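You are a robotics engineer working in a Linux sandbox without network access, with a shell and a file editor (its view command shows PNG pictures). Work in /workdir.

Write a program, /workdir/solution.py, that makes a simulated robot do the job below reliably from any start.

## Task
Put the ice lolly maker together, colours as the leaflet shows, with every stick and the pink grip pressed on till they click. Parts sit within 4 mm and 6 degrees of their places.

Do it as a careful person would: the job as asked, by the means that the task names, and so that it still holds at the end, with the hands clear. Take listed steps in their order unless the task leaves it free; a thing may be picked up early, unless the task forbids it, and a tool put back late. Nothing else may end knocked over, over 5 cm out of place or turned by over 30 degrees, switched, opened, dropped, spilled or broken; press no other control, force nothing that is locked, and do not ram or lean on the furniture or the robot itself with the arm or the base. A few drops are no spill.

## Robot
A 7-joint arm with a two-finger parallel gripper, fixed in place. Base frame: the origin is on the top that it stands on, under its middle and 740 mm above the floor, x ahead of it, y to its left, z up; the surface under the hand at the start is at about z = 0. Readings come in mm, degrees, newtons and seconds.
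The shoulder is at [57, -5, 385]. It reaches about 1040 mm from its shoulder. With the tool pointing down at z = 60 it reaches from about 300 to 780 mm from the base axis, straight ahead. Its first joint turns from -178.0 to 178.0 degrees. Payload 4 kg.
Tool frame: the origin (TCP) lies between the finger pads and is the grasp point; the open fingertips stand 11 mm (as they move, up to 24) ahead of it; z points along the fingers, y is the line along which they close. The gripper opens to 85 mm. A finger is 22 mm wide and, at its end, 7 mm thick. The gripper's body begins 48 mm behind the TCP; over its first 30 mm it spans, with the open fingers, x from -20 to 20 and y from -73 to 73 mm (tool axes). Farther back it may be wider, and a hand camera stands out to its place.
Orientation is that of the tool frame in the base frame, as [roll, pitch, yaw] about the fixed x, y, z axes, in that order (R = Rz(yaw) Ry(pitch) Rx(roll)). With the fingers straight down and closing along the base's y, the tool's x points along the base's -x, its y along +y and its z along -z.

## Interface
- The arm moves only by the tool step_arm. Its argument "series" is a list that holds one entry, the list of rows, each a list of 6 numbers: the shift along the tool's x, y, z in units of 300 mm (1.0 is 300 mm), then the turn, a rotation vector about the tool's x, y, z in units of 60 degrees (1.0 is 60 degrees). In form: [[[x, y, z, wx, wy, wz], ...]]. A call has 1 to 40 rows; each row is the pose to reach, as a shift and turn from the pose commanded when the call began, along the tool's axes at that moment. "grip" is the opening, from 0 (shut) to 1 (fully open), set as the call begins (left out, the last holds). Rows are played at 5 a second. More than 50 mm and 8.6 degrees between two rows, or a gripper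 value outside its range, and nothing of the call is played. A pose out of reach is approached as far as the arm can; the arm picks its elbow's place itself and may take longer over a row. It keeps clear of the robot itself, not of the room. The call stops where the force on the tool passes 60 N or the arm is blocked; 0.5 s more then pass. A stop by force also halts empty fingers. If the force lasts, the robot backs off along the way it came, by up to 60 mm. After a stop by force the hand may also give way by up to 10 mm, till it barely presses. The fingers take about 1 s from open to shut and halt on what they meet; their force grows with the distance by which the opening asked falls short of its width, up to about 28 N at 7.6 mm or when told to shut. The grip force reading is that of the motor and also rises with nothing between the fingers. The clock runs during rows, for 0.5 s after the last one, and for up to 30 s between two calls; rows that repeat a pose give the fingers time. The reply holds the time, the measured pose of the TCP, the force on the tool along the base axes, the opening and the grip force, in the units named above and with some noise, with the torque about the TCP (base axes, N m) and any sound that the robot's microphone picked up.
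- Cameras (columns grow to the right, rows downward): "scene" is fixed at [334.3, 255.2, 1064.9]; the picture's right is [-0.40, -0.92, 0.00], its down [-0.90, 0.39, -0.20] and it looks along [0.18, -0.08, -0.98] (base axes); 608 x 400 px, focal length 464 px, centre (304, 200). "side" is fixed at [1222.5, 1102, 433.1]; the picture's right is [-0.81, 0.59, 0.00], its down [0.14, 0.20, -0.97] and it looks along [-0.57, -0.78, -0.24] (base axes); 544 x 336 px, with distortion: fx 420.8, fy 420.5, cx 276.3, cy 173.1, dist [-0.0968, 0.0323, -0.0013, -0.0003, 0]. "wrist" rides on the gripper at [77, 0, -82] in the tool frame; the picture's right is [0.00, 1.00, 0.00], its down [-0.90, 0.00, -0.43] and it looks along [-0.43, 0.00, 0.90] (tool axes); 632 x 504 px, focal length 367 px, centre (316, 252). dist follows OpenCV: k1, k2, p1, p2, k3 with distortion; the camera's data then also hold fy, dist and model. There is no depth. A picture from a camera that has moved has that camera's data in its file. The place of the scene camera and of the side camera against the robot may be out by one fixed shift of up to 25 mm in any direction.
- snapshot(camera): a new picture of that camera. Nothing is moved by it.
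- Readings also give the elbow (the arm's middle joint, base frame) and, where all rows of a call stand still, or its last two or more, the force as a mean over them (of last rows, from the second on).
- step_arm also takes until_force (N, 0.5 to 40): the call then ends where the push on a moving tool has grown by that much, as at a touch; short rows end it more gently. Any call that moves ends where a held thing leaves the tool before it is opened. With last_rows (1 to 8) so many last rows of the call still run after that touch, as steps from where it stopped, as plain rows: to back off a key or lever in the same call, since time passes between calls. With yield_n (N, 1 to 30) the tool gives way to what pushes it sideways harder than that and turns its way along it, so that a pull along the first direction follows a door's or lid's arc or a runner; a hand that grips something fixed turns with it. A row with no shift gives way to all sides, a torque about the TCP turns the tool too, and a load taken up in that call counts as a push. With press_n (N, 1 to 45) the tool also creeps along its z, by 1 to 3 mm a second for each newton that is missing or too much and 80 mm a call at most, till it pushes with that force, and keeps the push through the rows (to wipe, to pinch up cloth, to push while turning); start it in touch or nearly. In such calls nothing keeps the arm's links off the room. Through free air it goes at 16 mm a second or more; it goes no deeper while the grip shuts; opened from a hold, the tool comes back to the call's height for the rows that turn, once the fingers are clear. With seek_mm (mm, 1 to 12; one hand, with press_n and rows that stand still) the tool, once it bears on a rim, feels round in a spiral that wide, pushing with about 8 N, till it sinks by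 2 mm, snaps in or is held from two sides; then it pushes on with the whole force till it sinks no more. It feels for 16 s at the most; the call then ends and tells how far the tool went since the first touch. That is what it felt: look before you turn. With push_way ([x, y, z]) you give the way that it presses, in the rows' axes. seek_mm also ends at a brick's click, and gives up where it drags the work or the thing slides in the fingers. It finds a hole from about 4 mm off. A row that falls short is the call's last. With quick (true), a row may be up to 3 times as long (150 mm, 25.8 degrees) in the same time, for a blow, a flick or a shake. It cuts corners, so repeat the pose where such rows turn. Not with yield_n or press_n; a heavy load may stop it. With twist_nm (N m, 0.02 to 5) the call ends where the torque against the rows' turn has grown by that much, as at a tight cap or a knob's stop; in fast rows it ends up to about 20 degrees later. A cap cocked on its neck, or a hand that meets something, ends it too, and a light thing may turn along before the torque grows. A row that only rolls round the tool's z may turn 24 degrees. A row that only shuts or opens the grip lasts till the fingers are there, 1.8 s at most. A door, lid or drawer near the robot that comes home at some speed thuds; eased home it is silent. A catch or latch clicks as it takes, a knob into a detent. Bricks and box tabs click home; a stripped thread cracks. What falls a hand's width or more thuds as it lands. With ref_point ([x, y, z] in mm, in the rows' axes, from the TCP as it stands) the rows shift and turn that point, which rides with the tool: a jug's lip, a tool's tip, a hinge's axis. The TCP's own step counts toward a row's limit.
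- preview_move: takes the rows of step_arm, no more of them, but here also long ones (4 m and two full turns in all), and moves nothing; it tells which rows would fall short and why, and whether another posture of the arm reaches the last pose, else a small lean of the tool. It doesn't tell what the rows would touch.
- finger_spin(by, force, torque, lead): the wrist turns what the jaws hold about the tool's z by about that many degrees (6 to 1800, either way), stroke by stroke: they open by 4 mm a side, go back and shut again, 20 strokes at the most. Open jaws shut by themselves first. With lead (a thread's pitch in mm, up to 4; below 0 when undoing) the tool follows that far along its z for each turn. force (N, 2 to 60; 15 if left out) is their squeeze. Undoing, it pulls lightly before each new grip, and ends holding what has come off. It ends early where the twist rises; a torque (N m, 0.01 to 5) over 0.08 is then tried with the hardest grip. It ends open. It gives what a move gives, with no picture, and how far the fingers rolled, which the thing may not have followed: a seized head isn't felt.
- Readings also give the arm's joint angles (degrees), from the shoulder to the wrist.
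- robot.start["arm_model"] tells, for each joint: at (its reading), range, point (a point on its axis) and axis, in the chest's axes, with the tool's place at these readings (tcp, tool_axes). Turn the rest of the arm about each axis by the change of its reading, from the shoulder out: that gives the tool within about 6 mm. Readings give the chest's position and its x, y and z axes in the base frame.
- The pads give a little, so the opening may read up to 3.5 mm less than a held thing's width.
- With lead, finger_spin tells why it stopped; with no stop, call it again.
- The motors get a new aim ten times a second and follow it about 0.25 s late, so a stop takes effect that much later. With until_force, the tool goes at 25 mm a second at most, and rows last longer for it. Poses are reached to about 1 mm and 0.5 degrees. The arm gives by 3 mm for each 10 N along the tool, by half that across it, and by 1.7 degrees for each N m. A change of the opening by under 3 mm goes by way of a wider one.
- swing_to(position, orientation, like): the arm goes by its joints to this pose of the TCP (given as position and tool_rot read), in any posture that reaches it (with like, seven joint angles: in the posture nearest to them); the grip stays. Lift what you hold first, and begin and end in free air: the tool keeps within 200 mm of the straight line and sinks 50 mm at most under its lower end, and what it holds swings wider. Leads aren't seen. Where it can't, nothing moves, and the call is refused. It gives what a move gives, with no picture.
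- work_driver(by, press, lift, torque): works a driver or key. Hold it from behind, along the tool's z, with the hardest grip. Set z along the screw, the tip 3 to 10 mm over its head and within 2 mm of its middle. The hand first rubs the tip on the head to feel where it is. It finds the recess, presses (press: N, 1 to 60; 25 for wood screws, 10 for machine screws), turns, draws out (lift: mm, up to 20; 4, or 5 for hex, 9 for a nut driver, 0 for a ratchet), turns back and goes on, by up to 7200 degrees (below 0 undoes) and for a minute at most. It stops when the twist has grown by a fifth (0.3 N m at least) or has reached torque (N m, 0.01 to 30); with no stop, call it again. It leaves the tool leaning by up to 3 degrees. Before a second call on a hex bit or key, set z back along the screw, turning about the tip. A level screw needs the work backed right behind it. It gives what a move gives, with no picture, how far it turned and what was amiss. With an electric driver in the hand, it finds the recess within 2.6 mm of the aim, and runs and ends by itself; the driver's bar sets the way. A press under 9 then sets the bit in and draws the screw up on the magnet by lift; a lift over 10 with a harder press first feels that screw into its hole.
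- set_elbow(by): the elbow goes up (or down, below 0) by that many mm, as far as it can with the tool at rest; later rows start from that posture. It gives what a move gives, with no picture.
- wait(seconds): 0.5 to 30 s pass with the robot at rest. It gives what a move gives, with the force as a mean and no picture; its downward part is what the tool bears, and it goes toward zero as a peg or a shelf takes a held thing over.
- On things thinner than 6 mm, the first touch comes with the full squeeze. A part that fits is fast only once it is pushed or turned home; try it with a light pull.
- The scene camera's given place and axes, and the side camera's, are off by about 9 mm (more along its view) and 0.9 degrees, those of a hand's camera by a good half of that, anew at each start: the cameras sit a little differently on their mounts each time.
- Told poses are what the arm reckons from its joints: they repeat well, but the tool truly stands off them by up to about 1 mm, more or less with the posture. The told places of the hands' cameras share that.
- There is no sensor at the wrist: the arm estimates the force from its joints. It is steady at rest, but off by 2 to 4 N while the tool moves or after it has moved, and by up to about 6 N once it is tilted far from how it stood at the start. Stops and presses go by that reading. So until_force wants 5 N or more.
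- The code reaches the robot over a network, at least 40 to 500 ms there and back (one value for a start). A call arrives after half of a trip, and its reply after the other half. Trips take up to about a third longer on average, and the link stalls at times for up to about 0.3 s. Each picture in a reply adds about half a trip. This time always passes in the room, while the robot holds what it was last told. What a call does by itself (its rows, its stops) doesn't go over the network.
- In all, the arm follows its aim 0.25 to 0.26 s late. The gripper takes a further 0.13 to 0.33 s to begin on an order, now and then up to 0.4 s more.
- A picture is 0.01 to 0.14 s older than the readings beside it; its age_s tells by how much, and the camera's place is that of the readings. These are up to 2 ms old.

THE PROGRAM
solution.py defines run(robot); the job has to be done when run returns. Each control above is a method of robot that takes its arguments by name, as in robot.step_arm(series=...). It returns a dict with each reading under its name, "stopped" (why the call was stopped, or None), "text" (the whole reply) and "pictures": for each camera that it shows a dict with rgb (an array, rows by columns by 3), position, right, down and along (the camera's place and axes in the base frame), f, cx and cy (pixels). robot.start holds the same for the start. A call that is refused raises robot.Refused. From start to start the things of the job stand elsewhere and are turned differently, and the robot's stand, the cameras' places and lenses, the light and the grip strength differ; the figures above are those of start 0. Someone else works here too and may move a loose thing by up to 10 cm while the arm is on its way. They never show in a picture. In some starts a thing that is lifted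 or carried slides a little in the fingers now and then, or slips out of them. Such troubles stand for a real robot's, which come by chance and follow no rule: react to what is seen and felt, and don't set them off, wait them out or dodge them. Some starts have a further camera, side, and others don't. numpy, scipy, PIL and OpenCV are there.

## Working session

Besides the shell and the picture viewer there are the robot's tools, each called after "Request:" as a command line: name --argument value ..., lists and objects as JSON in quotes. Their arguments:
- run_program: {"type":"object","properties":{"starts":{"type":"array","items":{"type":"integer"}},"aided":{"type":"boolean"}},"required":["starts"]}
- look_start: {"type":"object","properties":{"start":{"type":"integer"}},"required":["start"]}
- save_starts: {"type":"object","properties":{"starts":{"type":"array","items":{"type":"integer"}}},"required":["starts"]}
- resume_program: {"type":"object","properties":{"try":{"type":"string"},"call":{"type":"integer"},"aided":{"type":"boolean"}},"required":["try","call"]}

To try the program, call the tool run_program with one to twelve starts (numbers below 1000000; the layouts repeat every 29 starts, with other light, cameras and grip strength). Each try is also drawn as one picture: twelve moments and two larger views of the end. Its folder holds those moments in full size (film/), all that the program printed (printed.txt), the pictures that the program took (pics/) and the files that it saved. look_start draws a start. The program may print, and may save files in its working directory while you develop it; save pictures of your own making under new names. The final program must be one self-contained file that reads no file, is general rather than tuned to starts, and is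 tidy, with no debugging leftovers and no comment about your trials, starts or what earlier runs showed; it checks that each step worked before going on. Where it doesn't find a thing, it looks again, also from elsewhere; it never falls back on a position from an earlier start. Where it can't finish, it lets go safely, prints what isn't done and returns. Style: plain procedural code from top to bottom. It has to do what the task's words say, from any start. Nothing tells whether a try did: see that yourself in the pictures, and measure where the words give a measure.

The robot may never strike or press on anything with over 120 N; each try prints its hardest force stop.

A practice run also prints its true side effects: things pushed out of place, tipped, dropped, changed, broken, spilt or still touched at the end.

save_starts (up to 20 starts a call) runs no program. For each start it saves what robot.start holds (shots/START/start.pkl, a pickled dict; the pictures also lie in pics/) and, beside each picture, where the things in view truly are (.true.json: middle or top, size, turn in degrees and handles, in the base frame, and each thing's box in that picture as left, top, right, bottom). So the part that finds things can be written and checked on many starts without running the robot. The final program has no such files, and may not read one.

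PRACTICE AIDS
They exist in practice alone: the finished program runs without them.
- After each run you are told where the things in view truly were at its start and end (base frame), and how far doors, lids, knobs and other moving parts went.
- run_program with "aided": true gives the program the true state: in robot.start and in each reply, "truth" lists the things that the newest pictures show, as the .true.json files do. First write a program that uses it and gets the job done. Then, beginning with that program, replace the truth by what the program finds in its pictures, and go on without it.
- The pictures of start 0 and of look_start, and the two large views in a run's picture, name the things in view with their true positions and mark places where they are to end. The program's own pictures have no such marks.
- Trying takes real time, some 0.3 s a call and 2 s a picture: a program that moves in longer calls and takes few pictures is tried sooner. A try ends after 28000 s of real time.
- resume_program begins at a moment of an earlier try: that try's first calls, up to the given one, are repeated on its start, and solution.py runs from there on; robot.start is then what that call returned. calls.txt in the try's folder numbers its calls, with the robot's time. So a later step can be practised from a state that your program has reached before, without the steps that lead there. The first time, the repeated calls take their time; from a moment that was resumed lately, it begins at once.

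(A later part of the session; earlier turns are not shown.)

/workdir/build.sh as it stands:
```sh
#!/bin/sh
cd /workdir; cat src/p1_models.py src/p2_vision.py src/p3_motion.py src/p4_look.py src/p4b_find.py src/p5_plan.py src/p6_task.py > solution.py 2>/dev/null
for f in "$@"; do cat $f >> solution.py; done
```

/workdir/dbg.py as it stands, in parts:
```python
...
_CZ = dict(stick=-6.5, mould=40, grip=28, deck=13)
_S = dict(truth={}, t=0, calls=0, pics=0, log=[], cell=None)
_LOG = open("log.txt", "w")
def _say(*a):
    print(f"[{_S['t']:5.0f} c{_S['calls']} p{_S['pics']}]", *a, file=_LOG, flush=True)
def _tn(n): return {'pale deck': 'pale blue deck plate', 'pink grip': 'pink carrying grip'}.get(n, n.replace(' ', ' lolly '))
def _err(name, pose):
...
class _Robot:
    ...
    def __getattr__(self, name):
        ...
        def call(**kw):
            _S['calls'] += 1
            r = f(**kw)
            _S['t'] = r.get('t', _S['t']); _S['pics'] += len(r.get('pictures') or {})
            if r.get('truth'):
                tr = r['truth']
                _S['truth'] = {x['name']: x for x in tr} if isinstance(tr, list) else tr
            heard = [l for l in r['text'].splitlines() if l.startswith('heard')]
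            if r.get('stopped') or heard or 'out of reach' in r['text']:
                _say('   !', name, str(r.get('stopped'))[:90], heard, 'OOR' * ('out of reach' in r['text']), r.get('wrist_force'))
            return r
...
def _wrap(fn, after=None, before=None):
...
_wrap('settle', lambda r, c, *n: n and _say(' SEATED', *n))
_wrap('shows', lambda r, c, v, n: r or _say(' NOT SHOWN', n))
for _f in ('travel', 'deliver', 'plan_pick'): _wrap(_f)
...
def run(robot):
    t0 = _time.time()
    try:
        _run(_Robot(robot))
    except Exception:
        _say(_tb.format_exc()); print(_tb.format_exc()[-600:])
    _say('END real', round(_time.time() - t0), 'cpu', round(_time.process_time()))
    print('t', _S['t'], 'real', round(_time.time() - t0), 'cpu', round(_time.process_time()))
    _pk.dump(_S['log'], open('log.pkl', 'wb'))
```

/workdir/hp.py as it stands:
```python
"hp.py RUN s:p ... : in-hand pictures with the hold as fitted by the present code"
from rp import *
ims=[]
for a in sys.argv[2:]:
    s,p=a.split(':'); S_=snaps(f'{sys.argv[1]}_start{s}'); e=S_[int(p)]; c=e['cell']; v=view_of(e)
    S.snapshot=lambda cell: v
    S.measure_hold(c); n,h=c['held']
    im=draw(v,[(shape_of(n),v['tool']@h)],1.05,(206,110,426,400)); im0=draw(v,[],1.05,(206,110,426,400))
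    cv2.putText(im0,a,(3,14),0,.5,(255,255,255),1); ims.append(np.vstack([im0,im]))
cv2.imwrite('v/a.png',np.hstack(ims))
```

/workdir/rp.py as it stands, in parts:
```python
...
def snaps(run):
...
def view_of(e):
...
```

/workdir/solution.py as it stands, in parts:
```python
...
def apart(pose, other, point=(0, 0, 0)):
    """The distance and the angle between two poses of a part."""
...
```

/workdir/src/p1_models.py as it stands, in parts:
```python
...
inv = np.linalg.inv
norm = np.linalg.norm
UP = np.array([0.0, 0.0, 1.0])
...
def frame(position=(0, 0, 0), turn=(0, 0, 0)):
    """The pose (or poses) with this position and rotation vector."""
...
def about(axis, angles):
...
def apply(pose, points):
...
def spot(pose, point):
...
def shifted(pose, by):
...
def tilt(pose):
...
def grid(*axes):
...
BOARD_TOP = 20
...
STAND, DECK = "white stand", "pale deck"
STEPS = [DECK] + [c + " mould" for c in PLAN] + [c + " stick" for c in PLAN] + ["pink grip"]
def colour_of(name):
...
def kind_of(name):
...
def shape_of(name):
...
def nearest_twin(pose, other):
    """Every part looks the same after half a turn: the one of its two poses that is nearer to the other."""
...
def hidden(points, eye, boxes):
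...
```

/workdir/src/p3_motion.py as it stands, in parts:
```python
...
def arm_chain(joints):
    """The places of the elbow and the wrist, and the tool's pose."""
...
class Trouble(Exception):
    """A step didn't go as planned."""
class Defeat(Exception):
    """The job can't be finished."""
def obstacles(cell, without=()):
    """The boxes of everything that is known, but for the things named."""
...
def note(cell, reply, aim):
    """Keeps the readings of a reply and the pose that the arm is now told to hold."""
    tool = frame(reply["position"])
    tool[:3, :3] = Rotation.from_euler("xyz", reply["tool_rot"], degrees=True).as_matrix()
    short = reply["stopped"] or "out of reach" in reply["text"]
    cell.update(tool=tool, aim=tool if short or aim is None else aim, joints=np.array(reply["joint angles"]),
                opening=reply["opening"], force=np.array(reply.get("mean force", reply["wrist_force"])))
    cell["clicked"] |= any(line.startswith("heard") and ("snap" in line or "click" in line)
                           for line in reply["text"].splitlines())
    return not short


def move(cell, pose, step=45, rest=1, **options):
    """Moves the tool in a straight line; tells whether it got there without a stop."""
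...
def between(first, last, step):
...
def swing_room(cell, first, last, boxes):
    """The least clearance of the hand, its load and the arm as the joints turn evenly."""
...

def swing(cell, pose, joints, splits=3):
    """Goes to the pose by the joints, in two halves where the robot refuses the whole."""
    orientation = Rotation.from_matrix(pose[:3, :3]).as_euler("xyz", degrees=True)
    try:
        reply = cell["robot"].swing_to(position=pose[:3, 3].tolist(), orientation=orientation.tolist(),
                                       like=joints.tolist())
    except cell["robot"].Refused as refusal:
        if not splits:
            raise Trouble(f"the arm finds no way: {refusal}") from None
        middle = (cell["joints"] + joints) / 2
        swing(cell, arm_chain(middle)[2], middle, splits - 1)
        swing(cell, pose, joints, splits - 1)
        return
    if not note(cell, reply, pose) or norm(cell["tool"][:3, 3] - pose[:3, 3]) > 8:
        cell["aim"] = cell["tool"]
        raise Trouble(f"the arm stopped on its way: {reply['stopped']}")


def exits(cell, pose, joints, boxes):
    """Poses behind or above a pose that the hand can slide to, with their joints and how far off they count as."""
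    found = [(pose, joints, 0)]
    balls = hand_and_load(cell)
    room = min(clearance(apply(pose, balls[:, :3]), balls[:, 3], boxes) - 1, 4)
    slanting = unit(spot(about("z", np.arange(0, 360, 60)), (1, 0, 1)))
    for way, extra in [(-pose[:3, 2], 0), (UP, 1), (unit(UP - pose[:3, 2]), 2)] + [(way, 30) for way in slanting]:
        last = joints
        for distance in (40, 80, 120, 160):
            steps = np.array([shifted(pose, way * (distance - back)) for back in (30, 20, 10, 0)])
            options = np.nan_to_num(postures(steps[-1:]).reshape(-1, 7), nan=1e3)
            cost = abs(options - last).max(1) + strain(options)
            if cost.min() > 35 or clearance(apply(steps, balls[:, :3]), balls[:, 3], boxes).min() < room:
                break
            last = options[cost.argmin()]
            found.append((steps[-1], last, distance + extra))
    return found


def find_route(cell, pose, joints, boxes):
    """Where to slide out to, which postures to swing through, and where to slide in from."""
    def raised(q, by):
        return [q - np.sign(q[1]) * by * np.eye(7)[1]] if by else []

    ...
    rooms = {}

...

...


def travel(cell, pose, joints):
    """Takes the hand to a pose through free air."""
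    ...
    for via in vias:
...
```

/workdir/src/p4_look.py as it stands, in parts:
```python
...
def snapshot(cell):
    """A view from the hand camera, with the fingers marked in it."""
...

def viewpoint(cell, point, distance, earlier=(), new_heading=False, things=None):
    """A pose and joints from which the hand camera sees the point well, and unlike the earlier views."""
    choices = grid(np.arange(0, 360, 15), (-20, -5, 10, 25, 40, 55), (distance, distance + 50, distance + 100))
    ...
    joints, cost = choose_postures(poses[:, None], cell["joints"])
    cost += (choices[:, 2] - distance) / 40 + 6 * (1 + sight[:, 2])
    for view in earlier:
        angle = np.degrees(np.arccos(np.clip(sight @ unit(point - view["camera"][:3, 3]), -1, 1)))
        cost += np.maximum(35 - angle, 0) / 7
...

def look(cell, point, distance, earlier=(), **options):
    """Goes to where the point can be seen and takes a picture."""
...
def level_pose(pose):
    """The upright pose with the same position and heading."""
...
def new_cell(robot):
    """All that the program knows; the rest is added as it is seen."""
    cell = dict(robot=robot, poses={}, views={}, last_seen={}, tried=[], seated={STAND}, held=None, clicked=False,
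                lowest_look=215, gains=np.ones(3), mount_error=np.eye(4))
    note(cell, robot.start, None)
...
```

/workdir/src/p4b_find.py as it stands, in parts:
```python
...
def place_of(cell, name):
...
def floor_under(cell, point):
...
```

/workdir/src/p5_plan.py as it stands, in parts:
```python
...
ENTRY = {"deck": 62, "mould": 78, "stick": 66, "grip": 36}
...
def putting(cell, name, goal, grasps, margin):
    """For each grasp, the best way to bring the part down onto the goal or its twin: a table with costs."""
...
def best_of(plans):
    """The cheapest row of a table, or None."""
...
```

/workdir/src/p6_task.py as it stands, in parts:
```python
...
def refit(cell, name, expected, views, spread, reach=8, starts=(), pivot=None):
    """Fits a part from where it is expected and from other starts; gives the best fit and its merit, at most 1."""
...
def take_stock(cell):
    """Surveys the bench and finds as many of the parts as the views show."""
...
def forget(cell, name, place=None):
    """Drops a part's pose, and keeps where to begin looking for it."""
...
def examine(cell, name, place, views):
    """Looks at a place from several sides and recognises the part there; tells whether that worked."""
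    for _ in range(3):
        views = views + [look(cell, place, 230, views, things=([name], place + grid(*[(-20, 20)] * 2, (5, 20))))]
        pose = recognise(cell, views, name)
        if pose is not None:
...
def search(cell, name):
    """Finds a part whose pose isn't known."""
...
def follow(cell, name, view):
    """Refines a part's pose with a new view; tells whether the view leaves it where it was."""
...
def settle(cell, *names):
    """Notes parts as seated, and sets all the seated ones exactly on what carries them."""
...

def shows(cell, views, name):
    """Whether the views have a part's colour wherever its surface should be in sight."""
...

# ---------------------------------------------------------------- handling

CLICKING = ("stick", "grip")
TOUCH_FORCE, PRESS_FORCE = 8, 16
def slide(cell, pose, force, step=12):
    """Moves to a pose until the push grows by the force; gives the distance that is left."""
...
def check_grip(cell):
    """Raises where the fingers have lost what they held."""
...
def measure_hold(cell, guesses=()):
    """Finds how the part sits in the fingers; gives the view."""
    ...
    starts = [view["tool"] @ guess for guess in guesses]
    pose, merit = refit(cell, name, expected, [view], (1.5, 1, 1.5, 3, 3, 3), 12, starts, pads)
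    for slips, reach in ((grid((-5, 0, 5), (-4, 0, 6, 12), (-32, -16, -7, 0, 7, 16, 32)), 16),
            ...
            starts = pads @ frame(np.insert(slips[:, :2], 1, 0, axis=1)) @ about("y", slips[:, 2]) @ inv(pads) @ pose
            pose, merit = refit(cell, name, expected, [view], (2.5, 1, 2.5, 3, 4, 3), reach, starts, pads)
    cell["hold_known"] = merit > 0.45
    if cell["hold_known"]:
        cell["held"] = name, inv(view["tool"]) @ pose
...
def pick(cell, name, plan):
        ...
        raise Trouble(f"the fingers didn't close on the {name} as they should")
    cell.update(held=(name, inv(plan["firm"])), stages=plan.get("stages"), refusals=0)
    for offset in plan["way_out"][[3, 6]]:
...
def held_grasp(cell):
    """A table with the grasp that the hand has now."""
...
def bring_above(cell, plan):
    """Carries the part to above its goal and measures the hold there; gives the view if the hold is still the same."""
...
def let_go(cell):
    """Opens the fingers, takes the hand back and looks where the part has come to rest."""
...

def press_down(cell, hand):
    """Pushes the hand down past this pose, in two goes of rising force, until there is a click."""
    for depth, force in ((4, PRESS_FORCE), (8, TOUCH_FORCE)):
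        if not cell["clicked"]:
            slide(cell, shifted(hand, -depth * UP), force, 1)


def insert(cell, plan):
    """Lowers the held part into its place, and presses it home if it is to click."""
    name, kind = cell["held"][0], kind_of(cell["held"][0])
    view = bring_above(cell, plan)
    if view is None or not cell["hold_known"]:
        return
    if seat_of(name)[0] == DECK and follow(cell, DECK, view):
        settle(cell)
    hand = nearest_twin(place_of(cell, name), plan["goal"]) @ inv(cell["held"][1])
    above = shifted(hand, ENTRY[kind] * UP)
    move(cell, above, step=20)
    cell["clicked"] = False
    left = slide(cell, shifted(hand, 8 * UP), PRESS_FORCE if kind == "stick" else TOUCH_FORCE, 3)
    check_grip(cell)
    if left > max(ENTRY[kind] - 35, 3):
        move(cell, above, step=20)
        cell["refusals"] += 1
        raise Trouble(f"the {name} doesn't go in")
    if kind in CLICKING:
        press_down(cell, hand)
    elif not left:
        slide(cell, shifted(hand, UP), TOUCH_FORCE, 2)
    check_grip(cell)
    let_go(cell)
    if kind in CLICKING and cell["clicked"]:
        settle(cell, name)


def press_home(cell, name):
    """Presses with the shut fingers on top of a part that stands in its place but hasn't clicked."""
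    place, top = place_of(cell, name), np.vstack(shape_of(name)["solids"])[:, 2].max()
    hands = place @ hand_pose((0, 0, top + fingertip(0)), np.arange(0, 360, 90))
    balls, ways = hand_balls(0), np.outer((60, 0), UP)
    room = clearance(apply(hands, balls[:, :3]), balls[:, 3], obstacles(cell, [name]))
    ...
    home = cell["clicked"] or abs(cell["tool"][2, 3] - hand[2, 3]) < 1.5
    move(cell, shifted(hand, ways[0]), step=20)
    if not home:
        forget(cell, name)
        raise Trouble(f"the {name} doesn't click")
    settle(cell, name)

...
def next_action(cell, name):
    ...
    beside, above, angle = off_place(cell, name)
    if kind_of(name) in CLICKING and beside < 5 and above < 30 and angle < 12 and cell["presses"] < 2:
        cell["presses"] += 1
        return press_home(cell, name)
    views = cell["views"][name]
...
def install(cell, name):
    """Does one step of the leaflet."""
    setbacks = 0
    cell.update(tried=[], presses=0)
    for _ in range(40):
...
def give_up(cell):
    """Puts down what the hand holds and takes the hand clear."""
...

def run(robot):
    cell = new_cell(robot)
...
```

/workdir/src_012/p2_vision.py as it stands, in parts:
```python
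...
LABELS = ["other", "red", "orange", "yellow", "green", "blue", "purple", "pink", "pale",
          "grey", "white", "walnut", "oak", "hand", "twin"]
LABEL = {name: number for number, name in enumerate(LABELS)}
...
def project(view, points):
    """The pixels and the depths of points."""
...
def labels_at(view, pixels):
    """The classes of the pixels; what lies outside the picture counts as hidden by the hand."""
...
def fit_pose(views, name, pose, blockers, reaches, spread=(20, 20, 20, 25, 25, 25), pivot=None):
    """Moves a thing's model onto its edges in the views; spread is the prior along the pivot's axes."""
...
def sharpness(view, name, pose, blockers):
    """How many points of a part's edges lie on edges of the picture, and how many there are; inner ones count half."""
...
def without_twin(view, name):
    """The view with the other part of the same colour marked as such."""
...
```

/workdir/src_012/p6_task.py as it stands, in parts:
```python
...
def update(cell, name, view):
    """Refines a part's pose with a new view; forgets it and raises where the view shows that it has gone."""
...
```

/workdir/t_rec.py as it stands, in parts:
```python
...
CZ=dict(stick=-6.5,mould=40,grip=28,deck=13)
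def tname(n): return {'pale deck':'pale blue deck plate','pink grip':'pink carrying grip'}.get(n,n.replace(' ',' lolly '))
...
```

```bash
cd /workdir; export OMP_NUM_THREADS=1 OPENBLAS_NUM_THREADS=1; cat > t_hold.py <<'E'
"t_hold.py PREFIX [kind]: replays measure_hold on the in-hand pictures of runs"
from rp import *
from t_rec import CZ,tname
import time,os
def one(e,prev=None):
    c=dict(e['cell']); n,h=c['held']; c['views']={}; c.setdefault('width',c['opening'])
    if prev is not None: c['held']=n,prev; h=prev
    v=view_of(e); S.snapshot=lambda cell:v
    info={}; rf=S.refit
    def spy(*a,**k):
        r=rf(*a,**k); info['merit']=r[1]; return r
    S.refit=spy
    t=time.time(); S.measure_hold(c,*([()] if prev is not None else [[h]])); S.refit=rf
    T=e['truth'].get(tname(n))
    if not T: return c,None
    def errs(h):
        P=v['tool']@h
        yaw=(np.degrees(np.arctan2(P[1,0],P[0,0]))-T['yaw']+90)%180-90 if tilt(P)<20 else 0
        return norm(spot(P,(0,0,CZ[kind_of(n)]))-T['centre']),abs(tilt(P)-T.get('tilt',0)),abs(yaw)
    cnt=sharpness(without_twin(v,n),n,v['tool']@h,obstacles(c))[1]
    return c,(*errs(c['held'][1]),*errs(h),info['merit'],cnt,c['opening'],180-tilt(h),prev is not None,time.time()-t)
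def job(a):
    run,kind=a; out=[]; last=None
    for p,e in snaps(run).items():
        if not e['cell']['held'] or kind not in e['cell']['held'][0]: continue
        c,r=one(e,last[1] if last and last[0]==p-1 else None); last=p,c['held'][1]
        if r and r[3]<40: out.append((int(run.split('start')[1]),p,*r))
    return out
def bench(prefix,kind,show=3.2):
    from multiprocessing import Pool
    runs=[d.split('/')[-1] for d in sorted(glob.glob(f'/workdir/runs/{prefix}*'))]
    with Pool(2) as p: R=np.array(sum(p.map(job,[(r,kind) for r in runs],1),[]))
    seat=R[:,11]<85
    for nm,m in (('seat',seat),('other',~seat)):
        if m.any(): print(nm,m.sum(),'mean',R[m,2:5].mean(0).round(2),'p95',np.percentile(R[m,2:5],95,axis=0).round(1),'unfitted',R[m,5:8].mean(0).round(2),'t',R[m,-1].mean().round(2))
    if show:
        print('start p | err dt dyaw | before | merit count opening lean second')
        for r in R[(R[:,2]>show)|(R[:,3]>3)|(R[:,8]<0.5)]: print(*r[:2].astype(int),'|',*r[2:5].round(1),'|',*r[5:8].round(1),'|',r[8].round(2),*r[9:13].round().astype(int))
    return R
if __name__=='__main__':
    cv2.setNumThreads(1); bench(sys.argv[1],sys.argv[2] if len(sys.argv)>2 else '')
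E
time python t_hold.py 013 stick
```

```text
seat 146 mean [1.39 0.82 0.44] p95 [2.5 1.4 1.1] unfitted [1.94 1.57 0.39] t 0.25
other 64 mean [2.3  1.56 0.02] p95 [7.1 3.5 0.1] unfitted [2.6  2.58 0.11] t 0.94
start p | err dt dyaw | before | merit count opening lean second
31 81 | 11.2 3.2 0.0 | 3.4 0.2 0.0 | 0.76 38 12 120 0
31 82 | 7.2 3.0 0.0 | 9.5 3.3 0.0 | 0.71 52 12 117 1
39 48 | 5.0 0.7 0.0 | 2.6 1.4 0.0 | 0.56 58 12 112 0
39 49 | 3.7 3.5 0.0 | 4.9 4.5 0.0 | 0.81 60 12 113 1
39 54 | 4.4 2.2 4.7 | 2.1 0.2 3.3 | 0.75 208 12 48 1
43 68 | 13.7 0.3 0.0 | 1.7 1.4 0.0 | 0.74 47 12 119 1
43 69 | 14.1 0.8 0.0 | 13.9 0.9 0.0 | 0.77 46 12 120 1
44 55 | 3.9 1.6 0.0 | 2.8 1.4 0.0 | 0.85 56 12 119 1
44 68 | 13.7 25.0 0.0 | 13.1 25.1 0.0 | 0.58 48 12 70 1
44 69 | 13.8 24.9 0.0 | 14.2 24.7 0.0 | 0.56 46 12 70 1
44 82 | 2.0 3.4 0.7 | 6.9 15.2 6.4 | 0.87 137 25 96 1
48 36 | 3.2 1.4 0.0 | 2.9 0.3 0.0 | 0.79 38 12 128 0
49 40 | 3.9 0.1 0.0 | 1.1 0.3 0.0 | 0.9 49 24 48 0
49 41 | 7.1 0.3 0.6 | 4.0 0.7 0.8 | 0.89 60 24 46 1
49 42 | 7.6 0.4 0.5 | 6.4 0.7 0.6 | 0.89 59 24 46 1
52 49 | 1.1 4.0 0.0 | 1.4 1.9 0.0 | 0.86 37 12 144 0
52 50 | 1.3 3.5 0.0 | 1.2 3.5 0.0 | 0.8 41 12 146 1
53 36 | 6.8 21.8 0.0 | 13.2 14.8 0.0 | 0.6 10 3 128 0
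53 37 | 6.2 22.6 0.0 | 6.2 22.6 0.0 | 0.28 14 3 89 1
53 66 | 3.4 1.3 0.0 | 1.7 0.1 0.0 | 0.78 32 12 120 0
53 67 | 3.6 1.4 0.0 | 2.6 1.6 0.0 | 0.81 38 12 119 1
real	0m56.482s
user	1m41.701s
sys	0m0.295s
```

```bash
cd /workdir; export OMP_NUM_THREADS=1 OPENBLAS_NUM_THREADS=1; cat > a_tmp.py <<'E'
import t_hold
from t_hold import *
K={}
def refit2(cell, name, expected, views, spread, reach=8, starts=(), pivot=None):
    views, blockers = [without_twin(view, name) for view in views], obstacles(cell, [name])
    skin = shape_of(name)["skin"]
    usual = sum(sharpness(view, name, expected, blockers)[1] for view in views)
    fits=[expected]*K['keep']
    for start in (expected, *starts):
        for reaches in [(3, 3, 2, 2)] + [(reach, 0.7 * reach, 0.5 * reach, 4, 3, 2, 2)] * (reach > 3):
            fits.append(fit_pose(views, name, start, blockers, reaches, spread, pivot))
    best = -np.inf, expected, 0
    for pose in fits:
        sharp, count = sum(sharpness(view, name, pose, blockers) for view in views)
        moved = np.square(apply(pose, skin) - apply(expected, skin)).sum(1).mean()
        score = (sharp - 0.35 * count-K['abs']*np.log1p(moved/3)) / (0.325 * (usual + count) + 5) - K['rel'] * np.log1p(moved / 3)
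        best = max(best, (score, pose, sharp / (count + 5)), key=lambda fit: fit[0])
    return best[1:]
def mh(cell, guesses=()):
    name, held = cell["held"]
    view = S.snapshot(cell)
    pads, expected = view["tool"] @ frame((0, 0, 14)), view["tool"] @ held
    starts = [view["tool"] @ guess for guess in guesses]
    t=K['t']
    pose, merit = S.refit(cell, name, expected, [view], (K['p'], 0.7, K['p'], t, K['r'], t), 12, starts, pads)
    for slips, reach in ((grid((-5, 0, 5), (-4, 0, 6, 12), (-32, -16, -7, 0, 7, 16, 32)), 16),
                         (grid((-1.5, 0, 1.5), (-2, 0, 2), (-4, 0, 4)), 3)):
        if merit < 0.7:
            starts = pads @ frame(np.insert(slips[:, :2], 1, 0, axis=1)) @ about("y", slips[:, 2]) @ inv(pads) @ pose
            pose, merit = S.refit(cell, name, expected, [view], (2.5, 0.7, 2.5, t, 4, t), reach, starts, pads)
    if merit > 0.45: cell["held"] = name, inv(view["tool"]) @ pose
S.refit=refit2; S.measure_hold=mh; cv2.setNumThreads(1)
base=dict(keep=1,abs=2,rel=.03,t=1,p=1.5,r=3)
for ch in ({},dict(t=0.5),dict(t=0.5,p=0.8,r=1.5),dict(abs=4,rel=.02,t=.5),dict(keep=0,t=.5)):
    K.clear(); K.update(base); K.update(ch); print(ch); bench('013','stick',0)
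E
time python a_tmp.py
```

```text
{}
seat 144 mean [1.41 0.91 0.26] p95 [2.3 1.6 0.8] unfitted [1.94 1.51 0.26] t 0.32
other 66 mean [2.05 1.31 0.09] p95 [6.3 4.  0.1] unfitted [2.52 2.42 0.11] t 1.45
{'t': 0.5}
seat 144 mean [1.41 0.91 0.23] p95 [2.7 0.9 0.8] unfitted [1.94 1.56 0.24] t 0.36
other 66 mean [2.06 1.44 0.09] p95 [5.7 4.7 0.1] unfitted [2.48 2.38 0.12] t 1.8
{'t': 0.5, 'p': 0.8, 'r': 1.5}
seat 144 mean [1.37 0.91 0.24] p95 [2.4 1.2 0.8] unfitted [1.91 1.54 0.24] t 0.45
other 66 mean [2.01 1.41 0.11] p95 [4.8 4.8 0.2] unfitted [2.49 2.4  0.13] t 2.0
{'abs': 4, 'rel': 0.02, 't': 0.5}
seat 144 mean [1.4  0.89 0.23] p95 [2.5 0.9 0.8] unfitted [1.93 1.55 0.24] t 0.43
other 66 mean [1.83 1.45 0.09] p95 [3.2 4.8 0.1] unfitted [2.38 2.38 0.12] t 2.22
{'keep': 0, 't': 0.5}
seat 144 mean [1.48 0.93 0.24] p95 [2.6 1.2 0.8] unfitted [1.95 1.55 0.24] t 0.35
other 66 mean [1.98 1.58 0.09] p95 [4.  4.9 0.2] unfitted [2.43 2.45 0.12] t 1.85
real	8m4.103s
user	15m2.727s
sys	0m1.319s
```

```bash
cd /workdir; python - <<'E'
def sub(f,a,b):
    f='/workdir/src/'+f; s=open(f).read(); assert s.count(a)==1,(f,a); open(f,'w').write(s.replace(a,b))
s=open('/workdir/src/p3_motion.py').read()
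a=s.index('def swing(cell'); b=s.index('def exits(')
s=s[:a]+'''def bulge(first, last):
    """How far the TCP strays from the straight line as the joints turn evenly; sinking counts fourfold."""
    path = arm_chain(between(first, last, 4))[2][:, :3, 3]
    line = path[-1] - path[0]
    shares = np.clip((path - path[0]) @ line / (line @ line + 1e-9), 0, 1)
    aside = norm(path - path[0] - np.outer(shares, line), axis=1).max()
    return max(aside, 4 * (path[[0, -1], 2].min() - path[:, 2].min()))


def swing(cell, pose, joints, splits=5):
    """Goes to the pose by the joints, in pieces so straight that the robot has no cause to take a way of its own."""
    first, refusal = cell["joints"], None
    if not splits or bulge(first, joints) < 80 and abs(joints - first)[:6].max() < 100:
        orientation = Rotation.from_matrix(pose[:3, :3]).as_euler("xyz", degrees=True)
        try:
            reply = cell["robot"].swing_to(position=pose[:3, 3].tolist(), orientation=orientation.tolist(),
                                           like=joints.tolist())
        except cell["robot"].Refused as refusal:
            raise Trouble(f"the arm refuses to swing: {refusal}") from None
        if not note(cell, reply, pose) or norm(cell["tool"][:3, 3] - pose[:3, 3]) > 8:
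            cell["aim"] = cell["tool"]
            raise Trouble(f"the arm stopped on its way: {reply['stopped']}")
    else:
        middle = (first + joints) / 2
        swing(cell, arm_chain(middle)[2], middle, splits - 1)
        swing(cell, pose, joints, splits - 1)


'''+s[b:]
s=s.replace('    first, refusal = cell["joints"], None\n','    first = cell["joints"]\n')
a=s.index('def find_route('); b=s.index('def travel(')
s=s[:a]+'''def detours(first, last):
    """Lists of postures to swing through: none, with the shoulder raised, and with the wrist turning in mid-air."""
    def raised(joints, by):
        return [joints - np.sign(joints[1]) * by * np.eye(7)[1]] if by else []

    lifts = [raised(first, a) + raised(last, b) for a, b in ((0, 0), (25, 0), (0, 25), (25, 25), (50, 50))]
    arms = grid(np.arange(-150, 151, 30), (-15, 15), [0], (70, 110))
    arms = arms[np.argsort(abs(arms - first[:4]).max(1) + abs(arms - last[:4]).max(1))]
    return lifts + [[np.r_[arm, first[4:]], np.r_[arm, last[4:]]] for arm in arms]


def find_route(cell, pose, joints, boxes):
    """Where to slide out to, which postures to swing through, and where to slide in from."""
    starts, ends = exits(cell, cell["aim"], cell["joints"], boxes), exits(cell, pose, joints, boxes)
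    rooms = {}

    def room(first, last):
        key = first.tobytes(), last.tobytes()
        if key not in rooms:
            rooms[key] = swing_room(cell, first, last, boxes)
        return rooms[key]

    for margin in (22, 10, 4):
        outs, ins = ([way for way in sorted(ways, key=lambda way: way[2]) if room(way[1], way[1]) > margin]
                     for ways in (starts, ends))
        pairs = sorted(((a, b) for a in outs[:5] + outs[5::5] for b in ins[:5] + ins[5::5]),
                       key=lambda pair: pair[0][2] + pair[1][2])
        for vias in detours(cell["joints"], joints):
            if len(vias) < 2 or room(*vias) > margin:
                for start, end in pairs:
                    stops = [start[1]] + vias + [end[1]]
                    if all(room(a, b) > margin for a, b in zip(stops, stops[1:])):
                        return start, vias, end
    raise Trouble("no clear way for the arm")


'''+s[b:]
s=s.replace('''    cell["clicked"] |= any(line.startswith("heard") and ("snap" in line or "click" in line)
                           for line in reply["text"].splitlines())
''','''    sounds = " ".join(line for line in reply["text"].splitlines() if line.startswith("heard"))
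    cell["clicked"] |= "snap" in sounds or "click" in sounds
    cell["popped"] |= "pop" in sounds
''')
open('/workdir/src/p3_motion.py','w').write(s)

sub('p4_look.py','held=None, clicked=False,\n                lowest_look','held=None,\n                clicked=False, popped=False, lowest_look')
sub('p4_look.py','''def viewpoint(cell, point, distance, earlier=(), new_heading=False, things=None):
    """A pose and joints from which the hand camera sees the point well, and unlike the earlier views."""''','''def viewpoint(cell, point, distance, earlier=(), new_heading=False, things=None, slant=0):
    """Poses and joints from which the hand camera sees the point well at a slant, and unlike the earlier views."""''')
sub('p4_look.py','''    cost += (choices[:, 2] - distance) / 40 + 6 * (1 + sight[:, 2])
''','''    cost += (choices[:, 2] - distance) / 40
    cost += (18 if slant else 6) * (1 - np.cos(np.arccos(-sight[:, 2]) - np.radians(slant)))
''')

sub('p6_task.py','''    best = -np.inf, expected, 0
    for start in (expected, *starts):
        for reaches in [(3, 3, 2, 2)] + [(reach, 0.7 * reach, 0.5 * reach, 4, 3, 2, 2)] * (reach > 3):
            pose = fit_pose(views, name, start, blockers, reaches, spread, pivot)
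            sharp, count = sum(sharpness(view, name, pose, blockers) for view in views)
            moved = np.square(apply(pose, skin) - apply(expected, skin)).sum(1).mean()
            score = (sharp - 0.35 * count) / (0.325 * (usual + count) + 5) - 0.045 * np.log1p(moved / 3)
            best = max(best, (score, pose, sharp / (count + 5)), key=lambda fit: fit[0])
    return best[1:]
''','''    schedules = [(3, 3, 2, 2)] + [(reach, 0.7 * reach, 0.5 * reach, 4, 3, 2, 2)] * (reach > 3)
    fits = [fit_pose(views, name, start, blockers, reaches, spread, pivot)
            for start in (expected, *starts) for reaches in schedules]
    best = -np.inf, expected, 0
    for pose in [expected] + fits:
        sharp, count = sum(sharpness(view, name, pose, blockers) for view in views)
        moved = np.log1p(np.square(apply(pose, skin) - apply(expected, skin)).sum(1).mean() / 3)
        score = (sharp - 0.35 * count - 4 * moved) / (0.325 * (usual + count) + 5) - 0.02 * moved
        best = max(best, (score, pose, sharp / (count + 5)), key=lambda fit: fit[0])
    return best[1:]
''')
sub('p6_task.py','''    for _ in range(3):
        views = views + [look(cell, place, 230, views, things=([name], place + grid(*[(-20, 20)] * 2, (5, 20))))]
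''','''    for slant in (0, 35, 50, 50):
        things = [name], place + grid((-20, 20), (-20, 20), (5, 20))
        views = views + [look(cell, place, 230, views, things=things, slant=slant)]
''')
sub('p6_task.py','[view], (1.5, 1, 1.5, 3, 3, 3), 12, starts, pads)','[view], (1.2, 0.7, 1.2, 0.6, 2.5, 0.6), 12, starts, pads)')
sub('p6_task.py','[view], (2.5, 1, 2.5, 3, 4, 3), reach, starts, pads)','[view], (2.5, 0.7, 2.5, 1.5, 4, 1.5), reach, starts, pads)')
sub('p6_task.py','''    cell["hold_known"] = merit > 0.45
''','''    cell["hold_known"] = merit > (0.45 if abs(cell["opening"] - cell["width"]) < 3 else 0.7)
''')
sub('p6_task.py','stages=plan.get("stages"), refusals=0)','width=plan["width"], stages=plan.get("stages"), refusals=0)')
s=open('/workdir/src/p6_task.py').read()
a=s.index('def shows('); b=s.index('# ---------------------------------------------------------------- handling')
s=s[:a]+'''def showing(cell, views, name):
    """Of the points on top of a part that should be in sight, how many have its colour and how many another."""
    shape, pose, counts = shape_of(name), cell["poses"][name], np.zeros(len(LABELS))
    skin = shape["skin"]
    points = apply(pose, skin if name == DECK else skin[skin[:, 2] >= 0.25 * skin[:, 2].max()] * [0.8, 0.8, 0.95])
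    for view in views:
        in_sight = ~hidden(points, view["camera"][:3, 3], obstacles(cell, [name]))
        labels = labels_at(without_twin(view, name), project(view, points[in_sight])[0])
        counts += np.bincount(labels, minlength=len(LABELS))
    counts[[LABEL["hand"], LABEL["twin"], LABEL["other"]]] = 0
    return counts[LABEL[colour_of(name)]], counts.sum() - counts[LABEL[colour_of(name)]]


def inspect(cell):
    """Looks at the lolly maker from three sides and forgets the parts that aren't seen in their places."""
    middle, views = spot(cell["poses"][STAND], (0, 0, 100)), []
    cell["popped"] = False
    for _ in range(3):
        views.append(look(cell, middle, 300, views, slant=40))
    for name in reversed(STEPS):
        covered = kind_of(name) == "mould" and colour_of(name) + " stick" in cell["seated"]
        if name in cell["seated"] and not covered:
            own, other = showing(cell, views, name)
            if other > own + 2:
                print(f"The {name} isn't seen in its place.")
                forget(cell, name)


def relocate(cell):
    """Finds the seated deck where it has moved to, and takes the board and all on it to have moved along."""
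    before = cell["poses"][DECK]
    forget(cell, DECK)
    search(cell, DECK)
    now = nearest_twin(cell["poses"][DECK], before)
    if abs(now - before)[2, 3] > 3 or tilt(now) > 3:
        raise Defeat("the lolly maker has been knocked out of its place")
    change = level_pose(now) @ inv(level_pose(before))
    for name, pose in cell["poses"].items():
        if name != DECK and floor_under(cell, pose[:3, 3]) > BOARD_TOP / 2:
            cell["poses"][name] = change @ pose
    cell["board"] = change @ cell["board"]
    settle(cell, DECK)


'''+s[b:]
a=s.index('def press_down('); b=s.index('def press_home(')
s=s[:a]+'''def press_down(cell, hand):
    """Pushes the hand down past this pose until it bears, and feels round for the way in if nothing has clicked."""
    if not cell["clicked"] and cell["tool"][2, 3] - hand[2, 3] < 9:
        slide(cell, shifted(hand, -12 * UP), PRESS_FORCE, 1)
    check_grip(cell)
    if not cell["clicked"] and cell["held"]:
        down = -cell["aim"][2, :3]
        reply = cell["robot"].step_arm(series=[[[0] * 6] * 3], press_n=PRESS_FORCE + 4, seek_mm=6,
                                       push_way=down.tolist())
        note(cell, reply, None)


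def insert(cell, plan):
    """Lowers the held part into its place, and presses it home if it is to click."""
    name, kind = cell["held"][0], kind_of(cell["held"][0])
    view = bring_above(cell, plan)
    if view is None or not cell["hold_known"]:
        return
    if name != DECK:
        if not follow(cell, DECK, view):
            return relocate(cell)
        settle(cell)
    hand = nearest_twin(place_of(cell, name), plan["goal"]) @ inv(cell["held"][1])
    above = shifted(hand, ENTRY[kind] * UP)
    move(cell, above, step=20)
    cell["clicked"] = False
    left = slide(cell, shifted(hand, 8 * UP), PRESS_FORCE if kind == "stick" else TOUCH_FORCE, 3)
    check_grip(cell)
    if left > max(ENTRY[kind] - 35, 3):
        move(cell, above, step=20)
        cell["refusals"] += 1
        raise Trouble(f"the {name} doesn't go in")
    if kind in CLICKING:
        press_down(cell, hand)
    elif not left:
        slide(cell, shifted(hand, UP), TOUCH_FORCE, 2)
    check_grip(cell)
    let_go(cell)
    if kind in CLICKING and cell["clicked"]:
        settle(cell, name)


'''+s[b:]
s=s.replace('''    move(cell, shifted(hand, ways[0]), step=20)
    if not home:
        forget(cell, name)
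        raise Trouble(f"the {name} doesn't click")
''','''    move(cell, shifted(hand, ways[0]), step=20)
    if not home:
        raise Trouble(f"the {name} doesn't click")
''')
s=s.replace('''    if kind_of(name) in CLICKING and beside < 5 and above < 30 and angle < 12 and cell["presses"] < 2:
        cell["presses"] += 1
''','''    if kind_of(name) in CLICKING and beside < 5 and above < 30 and angle < 12 and not cell["pressed"]:
        cell["pressed"] = True
''')
s=s.replace('cell.update(tried=[], presses=0)','cell.update(tried=[], pressed=False)')
s=s.replace('''    cell.update(held=(name, inv(plan["firm"])), width=plan["width"], stages=plan.get("stages"), refusals=0)
''','''    cell.update(held=(name, inv(plan["firm"])), width=plan["width"], stages=plan.get("stages"), refusals=0,
                hold_known=False, pressed=False)
''')
a=s.index('def run(robot)')
s=s[:a]+'''def assemble(cell):
    """Does the steps that are still to do, in their order, until a look at the whole shows all parts in place."""
    for _ in range(3 * len(STEPS)):
        to_do = [name for name in STEPS if name not in cell["seated"]]
        if to_do:
            install(cell, to_do[0])
        if len(to_do) <= 1 or cell["popped"]:
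            inspect(cell)
            if cell["seated"].issuperset(STEPS):
                return
    raise Defeat("parts keep coming out of their places")


def run(robot):
    cell = new_cell(robot)
    try:
        take_stock(cell)
        assemble(cell)
        print("The lolly maker is put together.")
    except (Trouble, Defeat) as reason:
        print(f"Stopped: {reason}.")
        give_up(cell)
        print("Not in place:", ", ".join(name for name in STEPS if name not in cell["seated"]) or "not known")
'''
open('/workdir/src/p6_task.py','w').write(s)
s=open('/workdir/dbg.py').read()
s=s.replace("_wrap('shows', lambda r, c, v, n: r or _say(' NOT SHOWN', n))","_wrap('showing', lambda r, c, v, n: r[1] > 0.3 * r[0] and _say(' showing', n, r))\n_wrap('relocate', before=lambda c: _say(' RELOCATE'))")
s=s.replace("            if r.get('stopped') or heard","            if kw.get('seek_mm'): _say('   SEEK', r['text'][:400].replace('\\n', ' | '))\n            if r.get('stopped') or heard")
s=s.replace("            _S['calls'] += 1\n            r = f(**kw)\n","            r = f(**kw)\n            _S['calls'] += 1\n            if name == 'swing_to':\n                dq = abs(np.array(r['joint angles']) - _S.get('q', r['joint angles'])).max(); off = abs(np.array(r['joint angles']) - kw['like']).max()\n                _S['swings'].append((_S['calls'], dq, r['t'] - _S['t'], _time.process_time() - _S['cpu'], off))\n            _S['cpu'] = _time.process_time(); _S['q'] = r.get('joint angles', _S.get('q', self.start['joint angles']))\n")
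s=s.replace("log=[], cell=None)","log=[], cell=None, swings=[], cpu=0)")
s=s.replace("    _pk.dump(_S['log'], open('log.pkl', 'wb'))","    _pk.dump(_S['log'], open('log.pkl', 'wb')); np.save('swings.npy', np.array(_S['swings']))")
open('/workdir/dbg.py','w').write(s)
E
./build.sh; export OMP_NUM_THREADS=1 OPENBLAS_NUM_THREADS=1; cat > a_tmp.py <<'E'
from rp import *
import time
for s in (41,43,46,48,49,52,53):
    run=f'013_start{s}'; S_=snaps(run)
    p0=min(p for p,e in S_.items() if 'pink grip' in e['cell']['seated'])
    views=[view_of(S_[p]) for p in (p0,p0+1,p0+2)]; c=S_[p0]['cell']
    print(s,' '.join('%s:%d/%d'%(n[:2]+n.split()[1][0],*showing(c,views,n)) for n in STEPS))
S_=snaps('013_start38'); c=S_[65]['cell']; c['robot']=None; n='orange stick'
plan=best_of(putting(c,n,shifted(place_of(c,n),UP),held_grasp(c),0.5))
pose=shifted(plan['goal']@inv(c['held'][1]),66*UP); t=time.time()
r=find_route(c,pose,plan['joints'],obstacles(c)); print(r[0][2],r[1],r[2][2],time.time()-t)
E
python a_tmp.py
```

```text
41 pad:100/7 rem:0/0 orm:0/0 yem:0/0 grm:0/0 blm:0/0 pum:0/0 res:11/0 ors:11/0 yes:9/0 grs:7/0 bls:4/0 pus:4/0 pig:90/1
43 pad:91/17 rem:0/0 orm:0/0 yem:0/0 grm:0/3 blm:0/3 pum:0/3 res:10/0 ors:2/0 yes:7/1 grs:10/0 bls:7/3 pus:0/12 pig:90/2
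46 pad:105/2 rem:0/6 orm:0/7 yem:0/3 grm:0/0 blm:0/0 pum:0/0 res:13/0 ors:12/0 yes:12/0 grs:13/0 bls:9/0 pus:11/0 pig:87/3
48 pad:104/7 rem:0/0 orm:0/0 yem:0/0 grm:0/2 blm:2/0 pum:0/2 res:8/0 ors:4/0 yes:10/0 grs:8/0 bls:8/0 pus:10/0 pig:91/2
49 pad:100/7 rem:0/0 orm:0/0 yem:0/0 grm:0/3 blm:0/0 pum:0/2 res:7/0 ors:4/0 yes:9/0 grs:10/0 bls:8/0 pus:8/0 pig:91/0
52 pad:100/4 rem:0/1 orm:0/3 yem:0/0 grm:0/3 blm:0/2 pum:0/2 res:11/0 ors:10/0 yes:13/1 grs:16/0 bls:8/0 pus:14/0 pig:91/1
53 pad:97/7 rem:0/0 orm:0/0 yem:0/0 grm:0/0 blm:0/0 pum:0/0 res:11/0 ors:11/1 yes:0/8 grs:4/3 bls:3/0 pus:3/0 pig:89/2
0 [array([-90. ,  15. ,   0. , 110. , -42.8,  68.1, -32.9]), array([ -90.  ,   15.  ,    0.  ,  110.  ,  147.51, -104.49,  -33.41])] 41 0.722278356552124
```

```bash
cd /workdir; python - <<'E'
f='/workdir/src/p6_task.py'; s=open(f).read()
a='''    if not cell["clicked"] and cell["tool"][2, 3] - hand[2, 3] < 9:
'''
assert a in s
open(f,'w').write(s.replace(a,'''    if not cell["clicked"]:
'''))
E
cat > perturb.py <<'E'

_done = set(); _rng = np.random.default_rng()
def _perturb(view, c, plan):
    n, h = c['held']
    if view is not None and n in ('orange stick', 'blue stick') and n not in _done and apart(plan['goal'], place_of(c, n))[0] < 5:
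        _done.add(n); a = _rng.uniform(0, 6.28); d = _rng.uniform(2.5, 5) * np.array([np.cos(a), np.sin(a), 0])
        c['held'] = n, h @ frame(d); _say('  PERTURB', d.round(1).tolist())
_wrap('bring_above', _perturb)
E
./build.sh dbg.py perturb.py; python -c "import ast;ast.parse(open('solution.py').read())"
```

```text
(no output)
```

Request:
run_program --starts '[32,33,35,36,40,42,45,47,50,51,54,55]' --aided true

```text
start 32: the program ran to its end; ended at 867 s after 389 calls; force stops 0; side effects: none; picture: runs/014_start32/film.png
truly, at the start (base frame, mm): pale blue deck plate middle [779.0, 418.0, 33.0], turned -45.0 degrees; red lolly mould middle [531.0, 46.0, 60.0], turned 157.0 degrees; orange lolly mould middle [636.0, 396.0, 60.0], turned -45.0 degrees; yellow lolly mould middle [564.0, 402.0, 60.0], turned 37.0 degrees; green lolly mould middle [693.0, 339.0, 60.0], turned -45.0 degrees; blue lolly mould middle [750.0, 283.0, 60.0], turned -45.0 degrees; purple lolly mould middle [664.0, 196.0, 60.0], turned -168.0 degrees; red lolly stick middle [217.0, 16.0, 36.0], turned 70.0 degrees; orange lolly stick middle [302.0, -171.0, 38.0], turned -46.0 degrees; yellow lolly stick middle [568.0, 113.0, 36.0], turned -83.0 degrees; green lolly stick middle [303.0, 130.0, 36.0], turned 136.0 degrees; blue lolly stick middle [276.0, -40.0, 36.0], turned 115.0 degrees; purple lolly stick middle [410.0, 56.0, 74.0], turned -135.0 degrees; pink carrying grip middle [333.0, -90.0, 48.0], turned 52.0 degrees; lolly leaflet middle [770.0, -3.0, 133.0], turned -137.0 degrees
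truly, at the end (base frame, mm): pale blue deck plate middle [487.0, 227.0, 105.0], turned 45.0 degrees; red lolly mould middle [563.0, 244.0, 68.0], turned -135.0 degrees; orange lolly mould middle [516.0, 196.0, 68.0], turned -135.0 degrees; yellow lolly mould middle [470.0, 150.0, 68.0], turned 45.0 degrees; green lolly mould middle [502.0, 304.0, 68.0], turned 45.0 degrees; blue lolly mould middle [455.0, 257.0, 68.0], turned -135.0 degrees; purple lolly mould middle [409.0, 211.0, 68.0], turned -135.0 degrees; red lolly stick middle [564.0, 244.0, 102.0], turned -135.0 degrees; orange lolly stick middle [516.0, 197.0, 101.0], turned 45.0 degrees; yellow lolly stick middle [469.0, 150.0, 102.0], turned -135.0 degrees; green lolly stick middle [493.0, 447.0, 16.0], turned -124.0 degrees; blue lolly stick middle [276.0, -40.0, 36.0], turned 115.0 degrees; purple lolly stick middle [410.0, 56.0, 74.0], turned -135.0 degrees; pink carrying grip middle [333.0, -90.0, 48.0], turned 52.0 degrees; white lolly stand middle [487.0, 227.0, 82.0], turned -135.0 degrees; walnut drying board middle [527.0, 187.0, 40.0], turned -135.0 degrees
green stick: the arm refuses to swing: it found no way there; nothing moved
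green stick: the arm refuses to swing: it found no way there; nothing moved
green stick: the arm refuses to swing: it found no way there; nothing moved
green stick: the arm refuses to swing: it found no way there; nothing moved
green stick: the arm refuses to swing: it found no way there; nothing moved
green stick: the arm refuses to swing: it found no way there; nothing moved
green stick: the arm refuses to swing: it found no way there; nothing moved
green stick: the arm refuses to swing: it found no way there; nothing moved
green stick: the arm refuses to swing: it found no way there; nothing moved
green stick: the arm refuses to swing: it found no way there; nothing moved
green stick: the arm refuses to swing: it found no way there; nothing moved
green stick: the arm refuses to swing: it found no way there; nothing moved
green stick: the arm refuses to swing: it found no way there; nothing moved
Stopped: the green stick won't go in its place.
Not in place: green stick, blue stick, purple stick, pink grip
t 866.7 real 1042 cpu 87

start 33: the program ran to its end; ended at 599 s after 254 calls; force stops 0; side effects: none; picture: runs/014_start33/film.png
truly, at the start (base frame, mm): pale blue deck plate middle [779.0, 348.0, 33.0], turned -45.0 degrees; red lolly mould middle [590.0, 279.0, 60.0], turned -45.0 degrees; orange lolly mould middle [636.0, 325.0, 60.0], turned -45.0 degrees; yellow lolly mould middle [704.0, 166.0, 60.0], turned -45.0 degrees; green lolly mould middle [639.0, 136.0, 60.0], turned 116.0 degrees; blue lolly mould middle [750.0, 212.0, 60.0], turned -45.0 degrees; purple lolly mould middle [647.0, 223.0, 60.0], turned -45.0 degrees; red lolly stick middle [202.0, -57.0, 36.0], turned -25.0 degrees; orange lolly stick middle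 [523.0, -26.0, 36.0], turned 118.0 degrees; yellow lolly stick middle [365.0, -233.0, 38.0], turned 43.0 degrees; green lolly stick middle [544.0, 51.0, 36.0], turned 104.0 degrees; blue lolly stick middle [296.0, -187.0, 36.0], turned -19.0 degrees; purple lolly stick middle [619.0, 76.0, 36.0], turned -160.0 degrees; pink carrying grip middle [322.0, 73.0, 48.0], turned 21.0 degrees; lolly leaflet middle [731.0, -80.0, 133.0], turned -139.0 degrees; white lolly stand middle [488.0, 155.0, 82.0], turned -135.0 degrees
truly, at the end (base frame, mm): pale blue deck plate middle [488.0, 154.0, 105.0], turned -135.0 degrees; red lolly mould middle [565.0, 169.0, 68.0], turned 45.0 degrees; orange lolly mould middle [519.0, 122.0, 68.0], turned -135.0 degrees; yellow lolly mould middle [471.0, 77.0, 68.0], turned -135.0 degrees; green lolly mould middle [506.0, 230.0, 68.0], turned 45.0 degrees; blue lolly mould middle [458.0, 183.0, 68.0], turned -135.0 degrees; purple lolly mould middle [412.0, 137.0, 68.0], turned 45.0 degrees; red lolly stick middle [565.0, 169.0, 101.0], turned -135.0 degrees; orange lolly stick middle [490.0, -144.0, 29.0], turned 122.0 degrees; yellow lolly stick middle [365.0, -233.0, 38.0], turned 43.0 degrees; green lolly stick middle [544.0, 51.0, 36.0], turned 104.0 degrees; blue lolly stick middle [296.0, -187.0, 36.0], turned -19.0 degrees; purple lolly stick middle [619.0, 76.0, 36.0], turned -160.0 degrees; pink carrying grip middle [322.0, 73.0, 48.0], turned 21.0 degrees; lolly leaflet middle [731.0, -80.0, 133.0], turned -139.0 degrees
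orange stick: the arm refuses to swing: it found no way there; nothing moved
orange stick: the arm refuses to swing: it found no way there; nothing moved
orange stick: the arm refuses to swing: it found no way there; nothing moved
orange stick: the arm refuses to swing: it found no way there; nothing moved
orange stick: the arm refuses to swing: it found no way there; nothing moved
orange stick: the arm refuses to swing: it found no way there; nothing moved
orange stick: the arm refuses to swing: it found no way there; nothing moved
orange stick: the arm refuses to swing: it found no way there; nothing moved
orange stick: the arm refuses to swing: it found no way there; nothing moved
orange stick: the arm refuses to swing: it found no way there; nothing moved
orange stick: the arm refuses to swing: it found no way there; nothing moved
orange stick: the arm refuses to swing: it found no way there; nothing moved
orange stick: the arm refuses to swing: it found no way there; nothing moved
Stopped: the orange stick won't go in its place.
Not in place: orange stick, yellow stick, green stick, blue stick, purple stick, pink grip
t 598.8 real 737 cpu 54

start 35: the program ran to its end; ended at 636 s after 331 calls; force stops 0; side effects: none; picture: runs/014_start35/film.png
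truly, at the start (base frame, mm): pale blue deck plate middle [779.0, 348.0, 33.0], turned -45.0 degrees; red lolly mould middle [590.0, 279.0, 60.0], turned -45.0 degrees; orange lolly mould middle [636.0, 325.0, 60.0], turned -45.0 degrees; yellow lolly mould middle [704.0, 166.0, 60.0], turned -45.0 degrees; green lolly mould middle [693.0, 269.0, 60.0], turned -45.0 degrees; blue lolly mould middle [750.0, 212.0, 60.0], turned -45.0 degrees; purple lolly mould middle [643.0, 78.0, 60.0], turned -32.0 degrees; red lolly stick middle [267.0, -146.0, 36.0], turned -113.0 degrees; orange lolly stick middle [265.0, 33.0, 36.0], turned -52.0 degrees; yellow lolly stick middle [548.0, 43.0, 36.0], turned 89.0 degrees; green lolly stick middle [399.0, -124.0, 74.0], turned -135.0 degrees; blue lolly stick middle [328.0, -210.0, 36.0], turned 147.0 degrees; purple lolly stick middle [410.0, -14.0, 74.0], turned -135.0 degrees; pink carrying grip middle [247.0, -52.0, 48.0], turned -58.0 degrees; white lolly stand middle [488.0, 155.0, 82.0], turned -135.0 degrees; walnut drying board middle [527.0, 117.0, 40.0], turned -135.0 degrees
truly, at the end (base frame, mm): pale blue deck plate middle [488.0, 155.0, 105.0], turned 45.0 degrees; red lolly mould middle [566.0, 171.0, 68.0], turned 45.0 degrees; orange lolly mould middle [517.0, 124.0, 68.0], turned -135.0 degrees; yellow lolly mould middle [471.0, 77.0, 68.0], turned 45.0 degrees; green lolly mould middle [505.0, 231.0, 68.0], turned 44.0 degrees; blue lolly mould middle [457.0, 185.0, 68.0], turned -136.0 degrees; purple lolly mould middle [411.0, 139.0, 68.0], turned 45.0 degrees; red lolly stick middle [566.0, 172.0, 101.0], turned 45.0 degrees; orange lolly stick middle [456.0, -67.0, 77.0], turned 42.0 degrees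; yellow lolly stick middle [548.0, 43.0, 36.0], turned 89.0 degrees; green lolly stick middle [399.0, -124.0, 74.0], turned -135.0 degrees; blue lolly stick middle [328.0, -210.0, 36.0], turned 147.0 degrees; purple lolly stick middle [410.0, -14.0, 74.0], turned -135.0 degrees; pink carrying grip middle [247.0, -52.0, 48.0], turned -58.0 degrees; walnut drying board middle [527.0, 117.0, 40.0], turned -135.0 degrees; white lolly stand middle [488.0, 155.0, 82.0], turned -135.0 degrees
red stick: the arm stopped on its way: the held thing left the tool; the commanded pose is now the measured one
red stick: the red stick has slipped out of the fingers
orange stick: the orange stick has slipped out of the fingers
orange stick: the arm refuses to swing: it found no way there; nothing moved
orange stick: the arm refuses to swing: it found no way there; nothing moved
orange stick: the arm refuses to swing: it found no way there; nothing moved
orange stick: the arm refuses to swing: it found no way there; nothing moved
orange stick: the arm refuses to swing: it found no way there; nothing moved
orange stick: the arm refuses to swing: it found no way there; nothing moved
orange stick: the arm refuses to swing: it found no way there; nothing moved
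orange stick: the arm refuses to swing: it found no way there; nothing moved
orange stick: the arm refuses to swing: it found no way there; nothing moved
orange stick: the arm refuses to swing: it found no way there; nothing moved
orange stick: the arm refuses to swing: it found no way there; nothing moved
orange stick: the arm refuses to swing: it found no way there; nothing moved
Stopped: the orange stick won't go in its place.
Not in place: orange stick, yellow stick, green stick, blue stick, purple stick, pink grip
t 636.1 real 807 cpu 60

start 36: the program ran to its end; ended at 764 s after 378 calls; force stops 0; side effects: none; picture: runs/014_start36/film.png
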